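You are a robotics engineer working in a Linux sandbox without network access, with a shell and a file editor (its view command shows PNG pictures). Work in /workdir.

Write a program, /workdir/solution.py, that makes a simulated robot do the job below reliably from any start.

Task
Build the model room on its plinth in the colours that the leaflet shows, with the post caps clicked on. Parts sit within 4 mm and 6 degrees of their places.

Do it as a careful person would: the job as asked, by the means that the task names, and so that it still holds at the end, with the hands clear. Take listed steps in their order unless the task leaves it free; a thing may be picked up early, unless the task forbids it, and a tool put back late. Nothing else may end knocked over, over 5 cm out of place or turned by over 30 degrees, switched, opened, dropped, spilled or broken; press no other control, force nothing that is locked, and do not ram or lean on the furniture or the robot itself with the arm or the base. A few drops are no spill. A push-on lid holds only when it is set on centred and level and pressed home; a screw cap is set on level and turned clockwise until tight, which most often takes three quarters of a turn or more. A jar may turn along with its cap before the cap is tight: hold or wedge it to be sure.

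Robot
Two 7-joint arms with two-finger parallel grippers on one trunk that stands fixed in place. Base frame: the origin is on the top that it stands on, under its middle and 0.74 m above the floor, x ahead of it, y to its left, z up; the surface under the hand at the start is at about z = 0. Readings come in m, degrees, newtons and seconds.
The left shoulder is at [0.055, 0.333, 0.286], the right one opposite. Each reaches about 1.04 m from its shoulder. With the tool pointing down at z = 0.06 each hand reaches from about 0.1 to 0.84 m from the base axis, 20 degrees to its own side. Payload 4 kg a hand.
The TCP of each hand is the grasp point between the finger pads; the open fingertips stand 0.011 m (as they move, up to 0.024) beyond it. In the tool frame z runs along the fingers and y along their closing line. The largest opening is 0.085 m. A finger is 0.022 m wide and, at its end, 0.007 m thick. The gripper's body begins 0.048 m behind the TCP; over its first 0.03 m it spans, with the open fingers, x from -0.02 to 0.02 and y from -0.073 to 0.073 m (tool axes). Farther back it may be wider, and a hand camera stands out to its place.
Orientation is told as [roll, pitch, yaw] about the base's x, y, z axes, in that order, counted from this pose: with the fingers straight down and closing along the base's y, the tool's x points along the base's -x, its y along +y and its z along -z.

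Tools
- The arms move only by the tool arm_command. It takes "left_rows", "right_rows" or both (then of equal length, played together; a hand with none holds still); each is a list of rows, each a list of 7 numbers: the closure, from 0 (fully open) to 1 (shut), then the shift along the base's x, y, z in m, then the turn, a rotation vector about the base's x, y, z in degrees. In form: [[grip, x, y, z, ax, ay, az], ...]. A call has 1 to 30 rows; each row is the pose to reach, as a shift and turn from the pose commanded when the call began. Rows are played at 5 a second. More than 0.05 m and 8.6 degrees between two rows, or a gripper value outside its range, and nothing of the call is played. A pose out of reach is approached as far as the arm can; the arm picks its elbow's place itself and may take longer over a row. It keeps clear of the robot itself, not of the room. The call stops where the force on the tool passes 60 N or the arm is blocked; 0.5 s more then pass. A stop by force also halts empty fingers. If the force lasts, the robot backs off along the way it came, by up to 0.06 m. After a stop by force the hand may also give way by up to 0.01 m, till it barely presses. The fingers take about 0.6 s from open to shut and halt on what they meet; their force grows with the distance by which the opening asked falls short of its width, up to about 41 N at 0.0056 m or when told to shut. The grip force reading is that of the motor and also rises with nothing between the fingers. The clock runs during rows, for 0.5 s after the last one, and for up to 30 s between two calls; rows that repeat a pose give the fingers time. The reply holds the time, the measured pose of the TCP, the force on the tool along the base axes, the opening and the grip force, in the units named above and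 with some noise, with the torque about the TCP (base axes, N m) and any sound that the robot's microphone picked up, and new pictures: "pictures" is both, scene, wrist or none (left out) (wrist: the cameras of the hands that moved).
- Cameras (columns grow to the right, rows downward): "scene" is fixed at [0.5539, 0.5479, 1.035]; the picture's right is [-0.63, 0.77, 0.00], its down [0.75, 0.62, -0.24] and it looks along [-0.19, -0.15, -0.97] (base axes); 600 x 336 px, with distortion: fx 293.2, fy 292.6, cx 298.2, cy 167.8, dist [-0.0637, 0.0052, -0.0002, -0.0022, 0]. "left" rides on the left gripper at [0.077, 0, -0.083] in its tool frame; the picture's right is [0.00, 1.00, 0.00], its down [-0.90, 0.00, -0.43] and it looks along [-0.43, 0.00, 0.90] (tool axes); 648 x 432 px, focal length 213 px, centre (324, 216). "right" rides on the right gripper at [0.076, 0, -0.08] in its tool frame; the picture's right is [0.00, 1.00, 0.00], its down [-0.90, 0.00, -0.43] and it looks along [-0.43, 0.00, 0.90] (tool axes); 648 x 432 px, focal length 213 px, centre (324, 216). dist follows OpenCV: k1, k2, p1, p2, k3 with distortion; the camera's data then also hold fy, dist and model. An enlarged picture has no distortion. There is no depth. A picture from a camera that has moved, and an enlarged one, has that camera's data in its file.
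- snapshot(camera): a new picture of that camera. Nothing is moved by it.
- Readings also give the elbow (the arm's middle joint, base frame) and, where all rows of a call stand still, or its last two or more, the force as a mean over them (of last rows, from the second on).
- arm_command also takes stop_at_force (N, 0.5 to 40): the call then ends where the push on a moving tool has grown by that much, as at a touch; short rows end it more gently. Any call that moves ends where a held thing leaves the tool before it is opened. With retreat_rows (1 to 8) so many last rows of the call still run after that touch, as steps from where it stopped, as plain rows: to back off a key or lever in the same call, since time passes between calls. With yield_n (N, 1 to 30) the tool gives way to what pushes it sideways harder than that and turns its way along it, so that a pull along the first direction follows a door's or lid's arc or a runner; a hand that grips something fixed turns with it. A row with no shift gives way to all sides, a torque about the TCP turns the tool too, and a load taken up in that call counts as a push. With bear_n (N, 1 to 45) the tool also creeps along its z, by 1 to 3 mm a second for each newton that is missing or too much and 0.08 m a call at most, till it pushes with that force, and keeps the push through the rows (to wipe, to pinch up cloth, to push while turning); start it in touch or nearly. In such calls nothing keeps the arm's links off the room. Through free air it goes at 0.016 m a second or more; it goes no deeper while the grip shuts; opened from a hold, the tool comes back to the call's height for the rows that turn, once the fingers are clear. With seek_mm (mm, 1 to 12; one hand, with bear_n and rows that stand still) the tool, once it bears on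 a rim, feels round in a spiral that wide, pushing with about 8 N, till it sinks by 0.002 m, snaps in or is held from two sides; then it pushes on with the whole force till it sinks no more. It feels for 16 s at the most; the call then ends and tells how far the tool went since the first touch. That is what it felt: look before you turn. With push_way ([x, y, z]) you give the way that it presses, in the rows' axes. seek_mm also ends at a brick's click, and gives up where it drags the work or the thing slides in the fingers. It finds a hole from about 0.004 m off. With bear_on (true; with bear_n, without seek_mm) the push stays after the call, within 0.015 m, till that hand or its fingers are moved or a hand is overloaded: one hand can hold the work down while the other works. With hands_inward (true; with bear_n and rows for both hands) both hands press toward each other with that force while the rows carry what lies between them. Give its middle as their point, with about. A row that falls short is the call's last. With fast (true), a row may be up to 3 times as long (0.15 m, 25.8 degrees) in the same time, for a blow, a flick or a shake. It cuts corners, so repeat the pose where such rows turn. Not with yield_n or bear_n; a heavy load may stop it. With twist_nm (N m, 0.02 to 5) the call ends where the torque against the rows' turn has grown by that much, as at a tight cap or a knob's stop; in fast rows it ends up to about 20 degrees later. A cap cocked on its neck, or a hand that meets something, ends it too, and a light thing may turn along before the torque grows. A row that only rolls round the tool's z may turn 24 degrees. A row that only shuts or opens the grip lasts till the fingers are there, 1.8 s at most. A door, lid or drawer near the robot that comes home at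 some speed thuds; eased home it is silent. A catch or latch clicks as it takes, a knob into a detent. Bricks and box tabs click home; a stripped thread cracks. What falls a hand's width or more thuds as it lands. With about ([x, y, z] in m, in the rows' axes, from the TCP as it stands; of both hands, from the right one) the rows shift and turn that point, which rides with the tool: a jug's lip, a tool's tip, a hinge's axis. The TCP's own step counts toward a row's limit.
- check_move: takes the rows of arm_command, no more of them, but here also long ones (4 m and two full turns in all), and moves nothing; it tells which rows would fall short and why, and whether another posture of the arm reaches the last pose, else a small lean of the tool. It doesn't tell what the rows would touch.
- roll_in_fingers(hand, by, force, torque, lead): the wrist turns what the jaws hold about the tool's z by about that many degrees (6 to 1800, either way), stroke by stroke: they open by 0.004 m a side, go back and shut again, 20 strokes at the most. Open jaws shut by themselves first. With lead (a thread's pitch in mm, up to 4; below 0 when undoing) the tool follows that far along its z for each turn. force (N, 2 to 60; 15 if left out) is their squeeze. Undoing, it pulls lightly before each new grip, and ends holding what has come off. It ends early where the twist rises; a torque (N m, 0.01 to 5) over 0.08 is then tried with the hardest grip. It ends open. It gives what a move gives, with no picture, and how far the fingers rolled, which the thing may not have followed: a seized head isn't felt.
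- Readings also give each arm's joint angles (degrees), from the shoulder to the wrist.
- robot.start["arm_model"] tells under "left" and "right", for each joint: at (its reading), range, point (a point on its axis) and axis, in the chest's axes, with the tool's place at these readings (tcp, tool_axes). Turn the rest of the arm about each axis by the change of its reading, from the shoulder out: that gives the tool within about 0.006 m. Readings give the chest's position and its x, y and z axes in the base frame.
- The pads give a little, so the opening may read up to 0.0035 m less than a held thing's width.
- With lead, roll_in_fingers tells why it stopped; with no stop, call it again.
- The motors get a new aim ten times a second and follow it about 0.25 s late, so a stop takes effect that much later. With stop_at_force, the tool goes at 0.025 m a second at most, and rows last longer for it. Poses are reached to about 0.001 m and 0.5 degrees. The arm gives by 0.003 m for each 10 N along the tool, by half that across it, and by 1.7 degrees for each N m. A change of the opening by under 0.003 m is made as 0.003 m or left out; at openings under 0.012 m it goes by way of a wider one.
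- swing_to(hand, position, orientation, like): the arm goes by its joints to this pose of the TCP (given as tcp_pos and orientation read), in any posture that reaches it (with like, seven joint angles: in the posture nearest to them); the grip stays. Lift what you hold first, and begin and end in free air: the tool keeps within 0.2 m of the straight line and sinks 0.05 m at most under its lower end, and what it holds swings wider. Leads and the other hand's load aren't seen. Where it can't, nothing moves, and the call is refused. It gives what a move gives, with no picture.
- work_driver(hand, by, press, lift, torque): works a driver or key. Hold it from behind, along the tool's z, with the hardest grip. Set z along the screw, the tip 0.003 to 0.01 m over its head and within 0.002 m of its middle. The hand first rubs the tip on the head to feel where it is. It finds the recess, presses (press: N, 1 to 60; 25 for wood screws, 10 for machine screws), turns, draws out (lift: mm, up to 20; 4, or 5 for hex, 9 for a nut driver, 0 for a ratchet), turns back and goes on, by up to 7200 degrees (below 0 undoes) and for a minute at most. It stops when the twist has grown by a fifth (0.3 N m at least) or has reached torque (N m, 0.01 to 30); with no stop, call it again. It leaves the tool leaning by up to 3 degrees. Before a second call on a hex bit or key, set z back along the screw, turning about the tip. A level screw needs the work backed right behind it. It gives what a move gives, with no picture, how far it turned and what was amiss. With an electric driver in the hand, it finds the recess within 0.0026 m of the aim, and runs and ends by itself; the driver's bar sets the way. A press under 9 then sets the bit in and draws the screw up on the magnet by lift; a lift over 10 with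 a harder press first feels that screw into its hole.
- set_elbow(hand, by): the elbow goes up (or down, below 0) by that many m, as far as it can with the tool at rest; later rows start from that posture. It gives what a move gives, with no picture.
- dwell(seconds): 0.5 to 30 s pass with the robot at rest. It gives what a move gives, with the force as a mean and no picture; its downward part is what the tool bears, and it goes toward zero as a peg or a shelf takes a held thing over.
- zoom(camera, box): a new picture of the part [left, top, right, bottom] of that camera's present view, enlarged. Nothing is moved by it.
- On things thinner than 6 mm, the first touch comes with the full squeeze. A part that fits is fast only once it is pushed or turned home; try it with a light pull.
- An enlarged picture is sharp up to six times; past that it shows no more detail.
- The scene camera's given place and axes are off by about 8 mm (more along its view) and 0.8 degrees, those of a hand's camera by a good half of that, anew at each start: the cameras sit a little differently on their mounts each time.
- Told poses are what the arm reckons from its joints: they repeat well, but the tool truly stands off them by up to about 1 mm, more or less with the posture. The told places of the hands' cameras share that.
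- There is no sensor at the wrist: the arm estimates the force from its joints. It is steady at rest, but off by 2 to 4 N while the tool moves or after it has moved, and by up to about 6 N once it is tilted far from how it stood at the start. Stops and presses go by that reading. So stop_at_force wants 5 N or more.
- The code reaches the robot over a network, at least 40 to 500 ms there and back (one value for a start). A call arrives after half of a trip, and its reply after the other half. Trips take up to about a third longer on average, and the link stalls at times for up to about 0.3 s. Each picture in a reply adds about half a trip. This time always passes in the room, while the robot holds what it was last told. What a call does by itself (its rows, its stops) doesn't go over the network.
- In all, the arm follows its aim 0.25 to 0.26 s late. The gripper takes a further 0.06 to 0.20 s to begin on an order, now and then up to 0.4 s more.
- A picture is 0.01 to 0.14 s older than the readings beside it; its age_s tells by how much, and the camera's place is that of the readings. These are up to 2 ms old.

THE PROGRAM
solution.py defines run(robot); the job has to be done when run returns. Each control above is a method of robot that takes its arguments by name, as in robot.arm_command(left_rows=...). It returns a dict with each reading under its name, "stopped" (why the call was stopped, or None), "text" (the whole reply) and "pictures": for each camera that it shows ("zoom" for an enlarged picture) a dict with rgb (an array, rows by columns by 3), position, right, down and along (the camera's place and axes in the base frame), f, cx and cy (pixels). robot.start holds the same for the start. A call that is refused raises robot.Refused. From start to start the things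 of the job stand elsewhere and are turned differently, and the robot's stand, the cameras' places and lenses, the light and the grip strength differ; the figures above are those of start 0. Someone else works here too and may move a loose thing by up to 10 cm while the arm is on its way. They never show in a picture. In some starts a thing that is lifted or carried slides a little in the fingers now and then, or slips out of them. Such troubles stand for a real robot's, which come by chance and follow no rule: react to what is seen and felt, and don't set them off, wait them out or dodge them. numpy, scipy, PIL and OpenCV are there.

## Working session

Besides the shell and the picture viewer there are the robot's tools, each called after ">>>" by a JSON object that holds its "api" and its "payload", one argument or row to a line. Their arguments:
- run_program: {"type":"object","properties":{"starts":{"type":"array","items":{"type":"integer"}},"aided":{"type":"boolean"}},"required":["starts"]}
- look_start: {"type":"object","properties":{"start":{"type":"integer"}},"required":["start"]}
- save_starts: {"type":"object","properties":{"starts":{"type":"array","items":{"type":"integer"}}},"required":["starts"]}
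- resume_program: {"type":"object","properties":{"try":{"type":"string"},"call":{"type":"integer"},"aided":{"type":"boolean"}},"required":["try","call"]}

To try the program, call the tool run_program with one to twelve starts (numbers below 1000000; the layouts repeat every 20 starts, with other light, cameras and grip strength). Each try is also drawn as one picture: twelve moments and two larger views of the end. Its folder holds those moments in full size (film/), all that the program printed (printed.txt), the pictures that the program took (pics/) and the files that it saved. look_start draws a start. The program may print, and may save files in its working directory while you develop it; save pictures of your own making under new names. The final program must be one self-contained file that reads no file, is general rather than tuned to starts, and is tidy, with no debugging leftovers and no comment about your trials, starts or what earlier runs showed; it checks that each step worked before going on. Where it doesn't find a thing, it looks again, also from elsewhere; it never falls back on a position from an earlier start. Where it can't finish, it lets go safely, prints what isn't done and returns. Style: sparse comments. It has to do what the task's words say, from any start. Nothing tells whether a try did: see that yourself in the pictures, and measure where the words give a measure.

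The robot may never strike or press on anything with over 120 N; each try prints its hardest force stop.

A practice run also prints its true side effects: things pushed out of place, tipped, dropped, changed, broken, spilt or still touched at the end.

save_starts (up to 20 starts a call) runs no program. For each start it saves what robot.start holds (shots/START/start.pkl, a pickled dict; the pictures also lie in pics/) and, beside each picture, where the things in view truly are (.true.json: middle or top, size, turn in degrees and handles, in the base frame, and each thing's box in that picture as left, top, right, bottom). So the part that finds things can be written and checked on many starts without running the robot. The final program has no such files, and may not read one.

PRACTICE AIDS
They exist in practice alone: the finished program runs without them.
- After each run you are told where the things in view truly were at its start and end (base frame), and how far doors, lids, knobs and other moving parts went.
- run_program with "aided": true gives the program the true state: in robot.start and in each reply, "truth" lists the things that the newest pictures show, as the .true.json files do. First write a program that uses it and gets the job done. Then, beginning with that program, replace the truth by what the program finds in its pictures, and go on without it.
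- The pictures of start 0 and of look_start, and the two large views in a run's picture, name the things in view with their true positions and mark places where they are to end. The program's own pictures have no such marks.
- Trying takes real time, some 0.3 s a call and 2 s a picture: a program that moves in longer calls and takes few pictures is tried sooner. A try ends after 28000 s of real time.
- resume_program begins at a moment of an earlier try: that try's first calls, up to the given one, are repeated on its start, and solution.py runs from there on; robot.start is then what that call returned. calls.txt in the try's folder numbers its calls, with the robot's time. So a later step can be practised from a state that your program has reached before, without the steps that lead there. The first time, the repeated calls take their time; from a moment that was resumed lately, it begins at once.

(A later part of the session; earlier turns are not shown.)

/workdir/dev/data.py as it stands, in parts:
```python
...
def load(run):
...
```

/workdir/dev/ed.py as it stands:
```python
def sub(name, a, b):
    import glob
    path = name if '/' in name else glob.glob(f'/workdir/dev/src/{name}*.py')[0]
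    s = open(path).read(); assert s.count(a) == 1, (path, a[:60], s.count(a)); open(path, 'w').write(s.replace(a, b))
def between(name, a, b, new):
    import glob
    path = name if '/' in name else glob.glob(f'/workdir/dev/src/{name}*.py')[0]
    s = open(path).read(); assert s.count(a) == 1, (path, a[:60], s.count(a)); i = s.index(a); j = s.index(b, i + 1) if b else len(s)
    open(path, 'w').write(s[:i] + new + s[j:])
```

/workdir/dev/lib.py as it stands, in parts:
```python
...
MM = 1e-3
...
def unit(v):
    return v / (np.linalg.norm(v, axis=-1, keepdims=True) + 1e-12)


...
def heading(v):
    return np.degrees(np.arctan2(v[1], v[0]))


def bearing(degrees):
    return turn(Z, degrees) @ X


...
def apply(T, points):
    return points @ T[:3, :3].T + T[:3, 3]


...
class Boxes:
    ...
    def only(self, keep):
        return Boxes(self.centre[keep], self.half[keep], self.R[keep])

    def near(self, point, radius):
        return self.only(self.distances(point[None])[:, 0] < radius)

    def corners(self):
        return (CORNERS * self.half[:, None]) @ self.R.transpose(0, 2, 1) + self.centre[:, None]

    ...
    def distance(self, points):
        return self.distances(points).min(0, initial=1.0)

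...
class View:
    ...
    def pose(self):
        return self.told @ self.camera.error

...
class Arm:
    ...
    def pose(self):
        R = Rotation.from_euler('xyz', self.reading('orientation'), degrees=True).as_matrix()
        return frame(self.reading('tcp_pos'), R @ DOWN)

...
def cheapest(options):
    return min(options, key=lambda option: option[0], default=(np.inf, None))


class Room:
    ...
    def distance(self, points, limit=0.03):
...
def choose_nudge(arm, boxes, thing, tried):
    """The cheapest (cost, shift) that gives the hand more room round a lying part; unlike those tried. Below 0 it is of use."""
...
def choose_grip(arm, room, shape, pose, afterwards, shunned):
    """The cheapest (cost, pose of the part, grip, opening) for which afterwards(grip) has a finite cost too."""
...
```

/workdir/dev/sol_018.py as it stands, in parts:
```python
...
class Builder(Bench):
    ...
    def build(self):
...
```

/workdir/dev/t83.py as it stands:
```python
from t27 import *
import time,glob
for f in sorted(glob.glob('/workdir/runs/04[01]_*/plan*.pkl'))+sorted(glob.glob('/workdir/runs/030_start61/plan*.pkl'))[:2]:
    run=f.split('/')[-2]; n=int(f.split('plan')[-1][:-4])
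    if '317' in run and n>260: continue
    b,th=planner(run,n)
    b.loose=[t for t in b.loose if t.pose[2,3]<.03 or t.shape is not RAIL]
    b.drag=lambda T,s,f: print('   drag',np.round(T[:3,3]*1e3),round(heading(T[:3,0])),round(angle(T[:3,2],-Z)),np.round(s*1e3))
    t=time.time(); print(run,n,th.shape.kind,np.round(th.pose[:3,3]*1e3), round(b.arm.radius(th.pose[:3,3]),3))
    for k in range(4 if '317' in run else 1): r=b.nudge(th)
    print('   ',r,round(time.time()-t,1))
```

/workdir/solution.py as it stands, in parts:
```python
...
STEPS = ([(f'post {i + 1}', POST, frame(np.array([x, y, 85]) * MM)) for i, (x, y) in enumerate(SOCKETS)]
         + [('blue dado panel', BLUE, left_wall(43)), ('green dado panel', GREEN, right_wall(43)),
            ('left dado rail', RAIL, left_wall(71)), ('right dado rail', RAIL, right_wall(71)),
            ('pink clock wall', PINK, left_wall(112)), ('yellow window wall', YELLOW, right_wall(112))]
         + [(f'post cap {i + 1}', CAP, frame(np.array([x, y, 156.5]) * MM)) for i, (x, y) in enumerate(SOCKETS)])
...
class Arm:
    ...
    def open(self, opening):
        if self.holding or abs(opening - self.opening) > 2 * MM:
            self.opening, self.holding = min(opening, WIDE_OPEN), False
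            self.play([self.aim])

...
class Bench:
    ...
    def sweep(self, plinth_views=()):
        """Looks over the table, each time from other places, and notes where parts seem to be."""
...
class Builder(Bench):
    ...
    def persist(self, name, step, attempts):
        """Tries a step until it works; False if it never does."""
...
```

```bash
cd /workdir; ls dev | tr '\n' ' '; ls -t dev/*.py | head -12; cat dev/build.py; sed -n 240,244p runs/041_start317/calls.txt | cut -c1-200; grep -n "class Camera" -A40 dev/src/p3_vision.py
```

```text
a.png b.png base.py build.py cal.pkl caps0.pkl caps1.pkl collect.py data.py debug.py e1.py e2.py e3.py e4.py e5.py e6.py e65.py e66.py e68.py e7.py e8.py ed.py exp_base.py holds0.pkl holds1.pkl lg.sh lib.py m_left_0.png m_left_1.png m_right_0.png m_right_1.png m_scene_0.png m_scene_1.png mont.py pic.py probe.py rect.py sheet.py sm.sh sol_018.py sol_021.py sol_022.py sol_024.py sol_025.py sol_028.py sol_029.py sol_030.py sol_033.py sol_036.py sol_039.py sol_040.py sol_041.py src src_039 src_041 t1.py t10.py t11.py t12.py t13.py t14.py t15.py t16.py t16b.py t17.py t18.py t19.py t2.py t20.py t21.py t22.py t23.py t24.py t25.py t26.py t27.py t28.py t29.py t3.py t30.py t31.py t32.py t4.py t40.py t41.py t42.py t43.py t44.py t45.py t46.py t5.py t6.py t60.py t61.py t62.py t63.py t64.py t65.py t66.py t67.py t68.py t69.py t7.py t70.py t71.py t72.py t73.py t74.py t75.py t76.py t77.py t77b.py t78.py t78b.py t79.py t8.py t80.py t81.py t82.py t83.py t9.py tab.py dev/t83.py
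dev/lib.py
dev/sol_041.py
dev/sol_040.py
dev/t82.py
dev/t81.py
dev/t80.py
dev/t78b.py
dev/t77b.py
dev/t79.py
dev/t78.py
dev/t77.py
import sys,glob
src=''.join(open(f).read() for f in sorted(glob.glob('/workdir/dev/src/p*.py')))
open('/workdir/dev/lib.py','w').write(src)
for a in sys.argv[1:]: src+='\n\n'+open(f'/workdir/dev/{a}.py').read()
open('/workdir/solution.py','w').write(src)
compile(src,'solution.py','exec'); print(len(src.split('\n')),'lines')
240 535.3 s arm_command
241 536.3 s arm_command
242 538.5 s arm_command
243 541.4 s arm_command
244 541.5 s zoom
10:class Camera:
11-    """A camera, with what has been learnt of its true place and its colour cast."""
12-
13-    def __init__(self, picture, tool=np.eye(4)):
14-        self.mount = inv(tool) @ told_pose(picture)
15-        self.f, self.centre = picture['f'], np.array([picture['cx'], picture['cy']])
16-        self.size = np.array(picture['rgb'].shape[1::-1])
17-        self.error, self.balance = np.eye(4), np.ones(3, np.float32)
18-
19-    def frame_box(self, tool, points):
20-        """The part of the picture, at most six times enlarged, that holds the points."""
21-        q = apply(inv(tool @ self.mount @ self.error), points)
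22-        pixels = np.clip(self.centre + self.f * q[:, :2] / np.maximum(q[:, 2:], 0.01), 0, self.size)
23-        low, high = pixels.min(0), pixels.max(0)
24-        size = 6 * np.ceil(np.clip(((high - low) / self.size).max(), 1 / 6, 1) * self.size[0] / 6) * self.size / self.size[0]
25-        corner = np.clip((low + high - size) / 2, 0, self.size - size).astype(int)
26-        return [int(v) for v in (*corner, *np.round(corner + size))]
27-
28-
29-def ramp(v, zero, one):
30-    return np.clip((v - zero) / (one - zero), 0, 1)
31-
32-
33-def sample(image, pixels):
34-    at = pixels.astype(np.float32).reshape(-1, 1, 2)
35-    parts = [cv2.remap(image, at[i:i + 30000], None, cv2.INTER_LINEAR, borderMode=cv2.BORDER_REPLICATE)
36-             for i in range(0, len(at), 30000)]
37-    return np.concatenate(parts or [np.zeros((0, 1) + image.shape[2:])]).reshape(pixels.shape[:-1] + image.shape[2:])
38-
39-
40-class View:
41-    def __init__(self, picture, camera, hand=None):
42-        self.camera, self.hand = camera, hand or Boxes()
43-        self.told, self.rgb = told_pose(picture), np.asarray(picture['rgb'])
44-        self.f = np.array([picture['f'], picture.get('fy', picture['f'])])
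45-        self.centre = np.array([picture['cx'], picture['cy']]) - 0.5
46-        self.size = np.array(self.rgb.shape[1::-1])
47-        self.lens = list(picture['dist']) if picture.get('dist') is not None else None
48-        self.maps = {}
49-
50-    @property
```

```bash
cd /workdir; cat > dev/mkresume.py <<'E'
# mkresume.py RUN CALL [last step index] : solution.py = debug build that goes on from that moment (hands must be empty)
import sys,pickle,subprocess,numpy as np
run,call=sys.argv[1],int(sys.argv[2]); last=int(sys.argv[3]) if len(sys.argv)>3 else 12
m=[m for m in pickle.load(open(f'/workdir/runs/{run}/meta.pkl','rb')) if m['n']>call][0]
L=lambda a:f'np.array({np.array(a).tolist()})'
open('/workdir/dev/resume.py','w').write(f'''
def _run(robot):
    robot.start['pictures'] = {{s: robot.snapshot(camera=s)['pictures'][s] for s in ('left', 'right')}}
    job = Builder(robot)
    if {m['side']=='right'}: job.arm, job.helper = job.helper, job.arm
    job.arm.camera.error, job.arm.camera.balance = {L(m['error'])}, {L(m['balance'])}.astype(np.float32)
    job.plinth = job.station = {L(m['plinth'])}
    job.built = {{n: (s, T) for n, s, T in STEPS if n in {m['built']}}}
    job.arm.opening = job.arm.width
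    job.sweep()
    for step in STEPS[:{last}]:
        if step[0] not in job.built and not job.persist(step[0], functools.partial(job.do, *step), 12):
            break
    job.persist('hands', job.leave, 3)
''')
subprocess.run(['python3','/workdir/dev/build.py','debug','resume'])
E
python3 dev/mkresume.py 041_start317 242 7
```

```text
2291 lines
```

>>> {"api": "resume_program", "payload": {
  "try": "041_start317",
  "call": 242,
  "aided": true
}}

```text
start 317: the program ran to its end; ended at 1151 s after 242 calls; force stops 1, the hardest at 60 N; side effects: none; picture: runs/042_start317/film.png
truly, at the start (base frame, m): model plinth middle [0.341, 0.36, 0.011], turned -155.0 degrees; grooved post middle [0.28, 0.536, 0.085], turned 90.0 degrees; grooved post middle [0.28, 0.59, 0.085], turned 90.0 degrees; grooved post middle [0.28, 0.644, 0.085], turned 90.0 degrees; green dado panel middle [0.406, 0.075, 0.029], turned 93.0 degrees; blue dado panel middle [0.45, 0.077, 0.029], turned 93.0 degrees; dado rail middle [0.395, 0.59, 0.015], turned 90.0 degrees; dado rail middle [0.44, 0.59, 0.015], turned 90.0 degrees; yellow window wall middle [0.274, 0.068, 0.042], turned 93.0 degrees; pink clock wall middle [0.362, 0.072, 0.042], turned 93.0 degrees; post cap middle [0.324, 0.546, 0.017], turned 32.0 degrees; post cap middle [0.358, 0.601, 0.017], turned -135.0 degrees; post cap middle [0.34, 0.646, 0.017], turned 90.0 degrees; grey window wall middle [0.318, 0.07, 0.042], turned 93.0 degrees; wall panel rack middle [0.362, 0.072, 0.01], turned 93.0 degrees; post rack middle [0.355, 0.59, 0.014], turned 90.0 degrees
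truly, at the end (base frame, m): model plinth middle [0.341, 0.36, 0.011], turned -155.0 degrees; grooved post middle [0.437, 0.325, 0.08], turned -155.0 degrees; grooved post middle [0.306, 0.264, 0.08], turned 25.0 degrees; grooved post middle [0.376, 0.455, 0.08], turned -155.0 degrees; green dado panel middle [0.371, 0.294, 0.043], turned -155.0 degrees; blue dado panel middle [0.407, 0.39, 0.043], turned 115.0 degrees; dado rail middle [0.373, 0.295, 0.071], turned -155.0 degrees; dado rail middle [0.407, 0.39, 0.071], turned -65.0 degrees; yellow window wall middle [0.274, 0.068, 0.042], turned 93.0 degrees; pink clock wall middle [0.362, 0.072, 0.042], turned 93.0 degrees; post cap middle [0.321, 0.543, 0.017], turned 31.0 degrees; post cap middle [0.356, 0.597, 0.017], turned -136.0 degrees; post cap middle [0.338, 0.642, 0.017], turned 89.0 degrees; dose collar middle [0.23, -0.255, 0.007], turned 90.0 degrees; plunger knob middle [0.227, -0.18, 0.013], turned 90.0 degrees; grey window wall middle [0.318, 0.07, 0.042], turned 93.0 degrees
left dado rail: the hand had no room to take the rail, so it was slid aside
left dado rail: the hand had no room to take the rail, so it was slid aside
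left dado rail: the hand had no room to take the rail, so it was slid aside
left dado rail: the hand had no room to take the rail, so it was slid aside
left dado rail: the hand had no room to take the rail, so it was slid aside
left dado rail: the fingers did not close on the rail
left dado rail: the fingers did not close on the rail
```

```bash
cd /workdir; grep -v "cap/gol\|measure_\|find_in_place" runs/042_start317/log.txt | cut -c1-170 | head -70
```

```text
[14] sweep -> cap/go1.13(341,644) cap/go1.11(325,545) cap/go1.10(359,600) rail/wh1.03(441,589) wall/pi1.00(361,73) wall/ye0.96(274,68) cap/go0.67(245,-135) rail/wh0.65(-9
[14] do =========== left dado rail t=555 cpu=15
[21]  inspect -> 
       rail/whi q1.10 s0.93 n307 (440.7,589.1,15.3)y90.1t0.0 true(441,590,15)y90t0
       rail/whi q0.97 s0.82 n224 (423.0,588.8,15.5)y92.4t0.0 true(423,590,15)y93t180
[21]  drag (442.7,589.1,46.3) pitch0 by(16.0,0.0,0.0)
[26]  !! do Trouble('the hand had no room to take the rail, so it was slid aside')
[29] do =========== left dado rail t=629 cpu=52
[35]  inspect -> 
       rail/whi q1.08 s0.90 n339 (440.6,589.4,16.5)y90.1t14.6 true(440,590,17)y90t18
       rail/whi q0.95 s0.78 n259 (423.4,589.1,16.6)y92.4t0.0 true(423,590,15)y93t180
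[35]  drag (441.6,587.7,48.6) pitch0 by(20.0,-34.6,0.0)
[40]  !! do Trouble('the hand had no room to take the rail, so it was slid aside')
[43] do =========== left dado rail t=683 cpu=82
[49]  inspect -> 
       rail/whi q1.01 s0.87 n201 (422.8,588.4,16.2)y-88.1t0.0 true(422,589,15)y92t180
       rail/whi q1.02 s0.86 n273 (442.9,583.6,15.7)y90.7t90.0 true(443,584,16)y91t72
       rail/whi q0.72 s0.70 n192 (422.8,588.9,17.2)y91.8t0.0 true(422,589,15)y92t180
[49]  drag (444.9,583.6,45.3) pitch0 by(16.0,0.0,0.0)
[54]  !! do Trouble('the hand had no room to take the rail, so it was slid aside')
[57] do =========== left dado rail t=738 cpu=130
[63]  inspect -> 
       rail/whi q0.97 s0.80 n373 (425.6,582.0,15.5)y-90.1t0.0 true(425,583,17)y90t8
       rail/whi q1.08 s0.87 n297 (412.9,588.1,14.8)y89.9t0.0 true(413,589,15)y90t180
[63]  drag (406.2,594.2,43.7) pitch24 by(-20.0,-34.6,0.0)
[68]  !! do Trouble('the hand had no room to take the rail, so it was slid aside')
[71] do =========== left dado rail t=793 cpu=169
[77]  inspect -> 
       rail/whi q1.06 s0.89 n380 (426.5,580.0,16.6)y89.9t19.9 true(426,581,17)y90t22
       rail/whi q0.80 s0.67 n373 (411.1,580.0,14.2)y89.8t0.0 true(409,581,16)y90t115
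[77]  drag (427.5,578.3,48.7) pitch0 by(20.0,-34.6,0.0)
[82]  !! do Trouble('the hand had no room to take the rail, so it was slid aside')
[85] do =========== left dado rail t=834 cpu=185
[91]  inspect -> 
       rail/whi q1.01 s0.86 n291 (437.8,557.3,15.8)y-90.8t90.0 true(438,558,16)y89t76
       rail/whi q0.83 s0.72 n268 (408.6,577.1,17.5)y89.0t90.0 true(407,578,16)y89t112
[91]  pick rail/whi q1.01 s0.86 n291 (437.8,557.3,15.8)y-90.8t90.0 true(438,558,16)y89t76 grip(0,-28,0) pitch90 cost5.3 open22
[98]   !! pick Trouble('the fingers did not close on the rail')
[101] do =========== left dado rail t=870 cpu=197
[107]  inspect -> 
       rail/whi q0.97 s0.81 n289 (438.6,557.2,16.2)y-90.9t90.0 true(438,558,16)y89t75
       rail/whi q0.95 s0.79 n317 (408.4,577.0,17.8)y-91.0t90.0 true(407,578,16)y89t111
[107]  pick rail/whi q0.97 s0.81 n289 (438.6,557.2,16.2)y-90.9t90.0 true(438,558,16)y89t75 grip(2,-27,0) pitch90 cost5.0 open30
[112]    > arm l  (437.4,556.0,47.3) F (0.5,1.5,0.3) w 0.0 the force on the tool passed its limit at 60 N (the readings are from  
[114]   !! pick Trouble('the fingers did not close on the rail')
[117] do =========== left dado rail t=905 cpu=209
[123]  inspect -> 
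       rail/whi q1.02 s0.85 n269 (436.9,557.5,14.5)y-91.3t90.0 true(437,558,16)y89t76
       rail/whi q0.86 s0.71 n251 (408.7,577.2,18.5)y88.9t90.0 true(407,578,16)y89t111
       rail/whi q0.66 s0.59 n276 (408.5,580.6,19.9)y-88.8t82.4 true(407,578,16)y89t111
[123]  pick rail/whi q1.02 s0.85 n269 (436.9,557.5,14.5)y-91.3t90.0 true(437,558,16)y89t76 grip(50,-27,0) pitch90 cost6.7 open22
[128]  pick -> w0.0144
[129]  hand_over 
[138]  hand_over -> w0.028 0.012
[138]  take_back 
[139]   pick (379.5,153.7,280.0) true(380,153,279)y-90t1 grip(0,0,19) pitch0 cost0.1 open28
[144]   pick -> w0.012
[145]  take_back -> w0.012 0.0316
[154]  slide_in -> False tcp(406.0,390.3,171.5) seat(405.8,391.0,90.5) (0,) true(407,389,153)y-65t2
[162]  slide_in -> False tcp(405.3,390.6,171.3) seat(405.1,390.1,89.9) (0,) true(406,392,153)y115t2
[178]  slide_in -> True tcp(405.7,390.1,89.8) seat(405.5,389.9,90.0) (0,) true(407,390,71)y-65t0
[186] do =========== right dado rail t=1049 cpu=246
[192]  inspect -> 
       rail/whi q0.88 s0.73 n334 (408.3,577.6,16.6)y-91.0t90.0 true(407,578,16)y89t111
[192]  pick rail/whi q0.88 s0.73 n334 (408.3,577.6,16.6)y-91.0t90.0 true(407,578,16)y89t111 grip(0,-20,0) pitch90 cost0.5 open30
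[197]  pick -> w0.014
[198]  hand_over 
[206]  hand_over -> w0.028 0.012
[206]  take_back 
[207]   pick (379.8,153.0,279.8) true(380,153,279)y90t180 grip(0,0,19) pitch0 cost0.1 open28
```

```bash
cd /workdir; awk -F'[][]' '($2>=92 && $2<=99) || ($2>=108 && $2<=115) || ($2>=124 && $2<=129) || ($2>=22 && $2<=27)' runs/042_start317/moves.txt | cut -c1-150; ls runs/042_start317/ | grep -E 'o00(8|9)|o01[02]'
```

```text
[22] arm l  (443.3,589.8,64.3) F (-1.8,1.9,-1.1) w 0.0   J(-53,43,-29,101,29,44,99)
[23] arm l stop=7 (443.4,590.2,45.6) F (1.2,-0.1,0.6) w 0.0 TOUCH  J(-52,44,-28,101,30,42,98)
[24] arm l  (443.2,590.4,45.5) F (0.6,0.9,3.6) w 0.0   J(-52,44,-28,102,30,42,98)
[25] arm l bear=7 (458.8,590.0,41.7) F (-0.7,2.0,-0.4) w 0.0   J(-51,46,-28,99,30,43,98)
[26] arm l  (458.4,589.7,82.3) F (-0.6,1.8,-1.7) w 0.0   J(-52,42,-30,98,27,48,100)
[27] arm r  (359.9,-330.1,329.9) F (-0.2,1.2,0.5) w 0.0853   J(21,-2,20,104,1,78,120)
[92] arm l  (437.7,557.2,56.6) F (-1.3,2.2,0.0) w 0.022   J(-21,38,15,107,-15,37,-44)
[94] arm l  (437.8,557.1,57.1) F (-1.4,2.2,-0.1) w 0.022   J(-21,38,15,107,-15,37,-44)
[95] arm l stop=7 (436.8,556.6,43.4) F (-0.5,4.0,0.4) w 0.022   J(-22,39,14,107,-16,35,-44)
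[96] arm l  (440.0,556.9,47.4) F (1.6,2.2,5.1) w 0.0   J(-22,39,14,107,-16,36,-44)
[97] arm l  (440.0,556.9,47.4) F (-0.9,2.4,-0.7) w 0.022   J(-22,39,14,107,-16,35,-44)
[98] arm l  (437.1,556.3,57.6) F (-0.4,1.9,-0.9) w 0.022   J(-21,37,15,108,-15,36,-44)
[99] arm r  (359.9,-330.1,329.9) F (-0.4,1.2,-0.1) w 0.0853   J(21,-2,20,104,1,78,120)
[108] arm l  (439.2,554.2,58.2) F (-1.2,0.3,0.0) w 0.0308   J(-37,38,-14,108,23,35,98)
[110] arm l  (436.9,555.3,58.4) F (-0.7,0.6,-0.4) w 0.0308   J(-38,37,-14,109,23,35,99)
[111] arm l stop=7 (436.6,555.4,44.0) F (1.1,2.2,2.4) w 0.0308   J(-37,39,-13,109,24,33,98)
[112] arm l  (437.4,556.0,47.3) F (0.5,1.5,0.3) w 0.0 the force on the tool passed its limit at 60 N (the readings are from   J(-37,38,-13,110,24,32,9
[113] arm l  (437.5,555.9,46.7) F (0.3,2.6,-0.6) w 0.03   J(-36,38,-13,110,24,32,97)
[114] arm l  (437.3,555.2,60.8) F (1.0,2.0,-0.4) w 0.03   J(-37,37,-14,109,23,34,98)
[115] arm r  (359.9,-330.1,329.9) F (-0.4,1.1,0.0) w 0.0853   J(21,-2,20,104,1,78,120)
[124] arm l  (435.2,508.3,57.3) F (0.5,2.4,0.4) w 0.022   J(-4,35,20,116,-4,27,-65)
[126] arm l  (435.4,508.3,57.7) F (0.5,2.5,0.5) w 0.022   J(-4,35,20,116,-4,27,-65)
[127] arm l stop=7 (436.1,507.9,42.4) F (-0.5,1.6,1.1) w 0.022   J(-4,37,20,117,-5,24,-64)
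[128] arm l  (436.0,508.0,42.3) F (-0.8,1.6,1.1) w 0.0144   J(-5,37,19,116,-5,25,-64)
[129] arm l  (436.0,507.7,70.0) F (-0.2,1.9,-0.9) w 0.0144   J(-4,34,20,115,-4,30,-64)
o0087_insp.jpg
o0089_insp.jpg
o0091_insp.jpg
o0103_insp.jpg
o0105_insp.jpg
o0107_insp.jpg
o0121_insp.jpg
o0123_insp.jpg
```

```bash
cd /workdir/dev; python3 - <<'E'
from ed import *
between('p5', 'def choose_nudge(', 'def choose_grip(', '''def choose_nudge(arm, boxes, thing, tried):
    """The cheapest (cost, shift) that gives the hand more room round a lying part; of use where the cost is below 0.

    Lengthwise is best, since a narrow part rolls when it is pushed across.
    """
    points, middle = apply(thing.pose, thing.shape.skin), thing.pose[:3, 3]
    if np.ptp(points[:, 2]) > 0.03:
        return np.inf, None
    boxes = boxes.only(boxes.corners()[..., 2].max(1) > points[:, 2].min() + 4 * MM).near(middle, 0.25)
    least = min(boxes.distance(points).min(), 1 * MM) - 0.5 * MM
    along = thing.pose[:3, thing.shape.size.argmax()]
    across = unit(np.cross(Z, along))
    waists = [points[np.abs((points - middle) @ along - x) < 0.012] for x in (0, -0.03, 0.03)]
    fingers = [np.vstack([waist - 0.012 * across, waist + 0.012 * across]) for waist in waists if len(waist)]

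    def cost(shift):
        radius = arm.radius(middle + shift)
        lacks = (0.008 - max(boxes.distance(places + shift).min() for places in fingers),
                 0.07 - boxes.distance((middle + shift + 0.09 * Z)[None])[0], 0.24 - radius)
        return (np.dot((7, 2, 4), np.maximum(lacks, 0)) + 0.3 * abs(radius - 0.33) + 0.4 * np.linalg.norm(shift)
                + 2 * abs(shift @ across) + 0.03 * sum(unit(shift) @ unit(other) > 0.7 for other in tried))

    options = []
    for degrees in range(0, 360, 15):
        for shift in np.arange(0.004, 0.062, 0.004)[:, None] * bearing(heading(along) + degrees):
            if boxes.distance(points + shift).min() < least:
                break
            options.append((cost(shift), shift))
    least, shift = cheapest(options)
    return least - cost(np.zeros(3)), shift


''')
E
cd ..; python3 dev/build.py; cd dev; python3 t83.py
```

```text
2149 lines
040_start307 160 dado [413. 135.  29.] 0.404
    False 0.0
040_start310 177 post [402.  45.  12.] 0.507
    False 0.2
040_start310 70 post [ 304. -230.   46.] 0.264
    False 0.0
041_start312 167 dado [361.  79.  29.] 0.392
    False 0.0
041_start313 171 dado [389. 106.  28.] 0.398
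    False 0.0
041_start314 401 cap [375. 577.  18.] 0.401
    False 0.2
041_start316 365 cap [368. 479.  10.] 0.342
    False 0.3
041_start316 381 cap [305. 368.  34.] 0.248
    False 0.3
041_start317 248 rail [441. 589.  16.] 0.461
   drag [441. 587.  47.] 90 0 [  0. -52.   0.]
   drag [441. 591.  47.] 90 0 [-0. 52.  0.]
   drag [443. 589.  47.] 105 0 [12.  0.  0.]
   drag [441. 587.  47.] 90 0 [  0. -52.   0.]
    True 2.4
041_start317 257 rail [423. 589.  16.] 0.446
   drag [423. 587.  47.] 90 0 [  2. -52.   0.]
   drag [421. 589.  47.] 90 0 [-12.  -1.   0.]
   drag [423. 591.  47.] 90 0 [-2. 52.  0.]
   drag [423. 587.  47.] 90 0 [  2. -52.   0.]
    True 2.5
030_start61 253 rail [ 10. 161.  16.] 0.177
    False 0.4
030_start61 262 rail [ 55. 161.  15.] 0.17
    False 0.5
```

```bash
cd /workdir; python3 dev/mkresume.py 041_start317 242 7
```

```text
2298 lines
```

>>> {"api": "resume_program", "payload": {
  "try": "041_start317",
  "call": 242,
  "aided": true
}}

```text
start 317: the program ran to its end; ended at 850 s after 153 calls; force stops 0; side effects: none; picture: runs/043_start317/film.png
truly, at the start (base frame, m): model plinth middle [0.341, 0.36, 0.011], turned -155.0 degrees; grooved post middle [0.28, 0.536, 0.085], turned 90.0 degrees; grooved post middle [0.28, 0.59, 0.085], turned 90.0 degrees; grooved post middle [0.28, 0.644, 0.085], turned 90.0 degrees; green dado panel middle [0.406, 0.075, 0.029], turned 93.0 degrees; blue dado panel middle [0.45, 0.077, 0.029], turned 93.0 degrees; dado rail middle [0.395, 0.59, 0.015], turned 90.0 degrees; dado rail middle [0.44, 0.59, 0.015], turned 90.0 degrees; yellow window wall middle [0.274, 0.068, 0.042], turned 93.0 degrees; pink clock wall middle [0.362, 0.072, 0.042], turned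 93.0 degrees; post cap middle [0.324, 0.546, 0.017], turned 32.0 degrees; post cap middle [0.358, 0.601, 0.017], turned -135.0 degrees; post cap middle [0.34, 0.646, 0.017], turned 90.0 degrees; grey window wall middle [0.318, 0.07, 0.042], turned 93.0 degrees; wall panel rack middle [0.362, 0.072, 0.01], turned 93.0 degrees; post rack middle [0.355, 0.59, 0.014], turned 90.0 degrees
truly, at the end (base frame, m): model plinth middle [0.341, 0.36, 0.011], turned -155.0 degrees; grooved post middle [0.437, 0.325, 0.08], turned -155.0 degrees; grooved post middle [0.306, 0.264, 0.08], turned 25.0 degrees; grooved post middle [0.376, 0.456, 0.08], turned -154.0 degrees; green dado panel middle [0.371, 0.294, 0.043], turned -155.0 degrees; blue dado panel middle [0.407, 0.39, 0.043], turned 115.0 degrees; dado rail middle [0.407, 0.39, 0.071], turned 115.0 degrees; dado rail middle [0.372, 0.295, 0.071], turned 25.0 degrees; yellow window wall middle [0.274, 0.068, 0.042], turned 93.0 degrees; pink clock wall middle [0.362, 0.072, 0.042], turned 93.0 degrees; post cap middle [0.325, 0.544, 0.017], turned 31.0 degrees; post cap middle [0.36, 0.599, 0.017], turned -136.0 degrees; post cap middle [0.342, 0.644, 0.017], turned 89.0 degrees; dose collar middle [0.23, -0.255, 0.007], turned 90.0 degrees; plunger knob middle [0.227, -0.18, 0.013], turned 90.0 degrees; grey window wall middle [0.318, 0.07, 0.042], turned 93.0 degrees
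left dado rail: the hand had no room to take the rail, so it was slid aside
```

```bash
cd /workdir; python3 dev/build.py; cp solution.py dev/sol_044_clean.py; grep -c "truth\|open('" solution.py
```

```text
2149 lines
0
```

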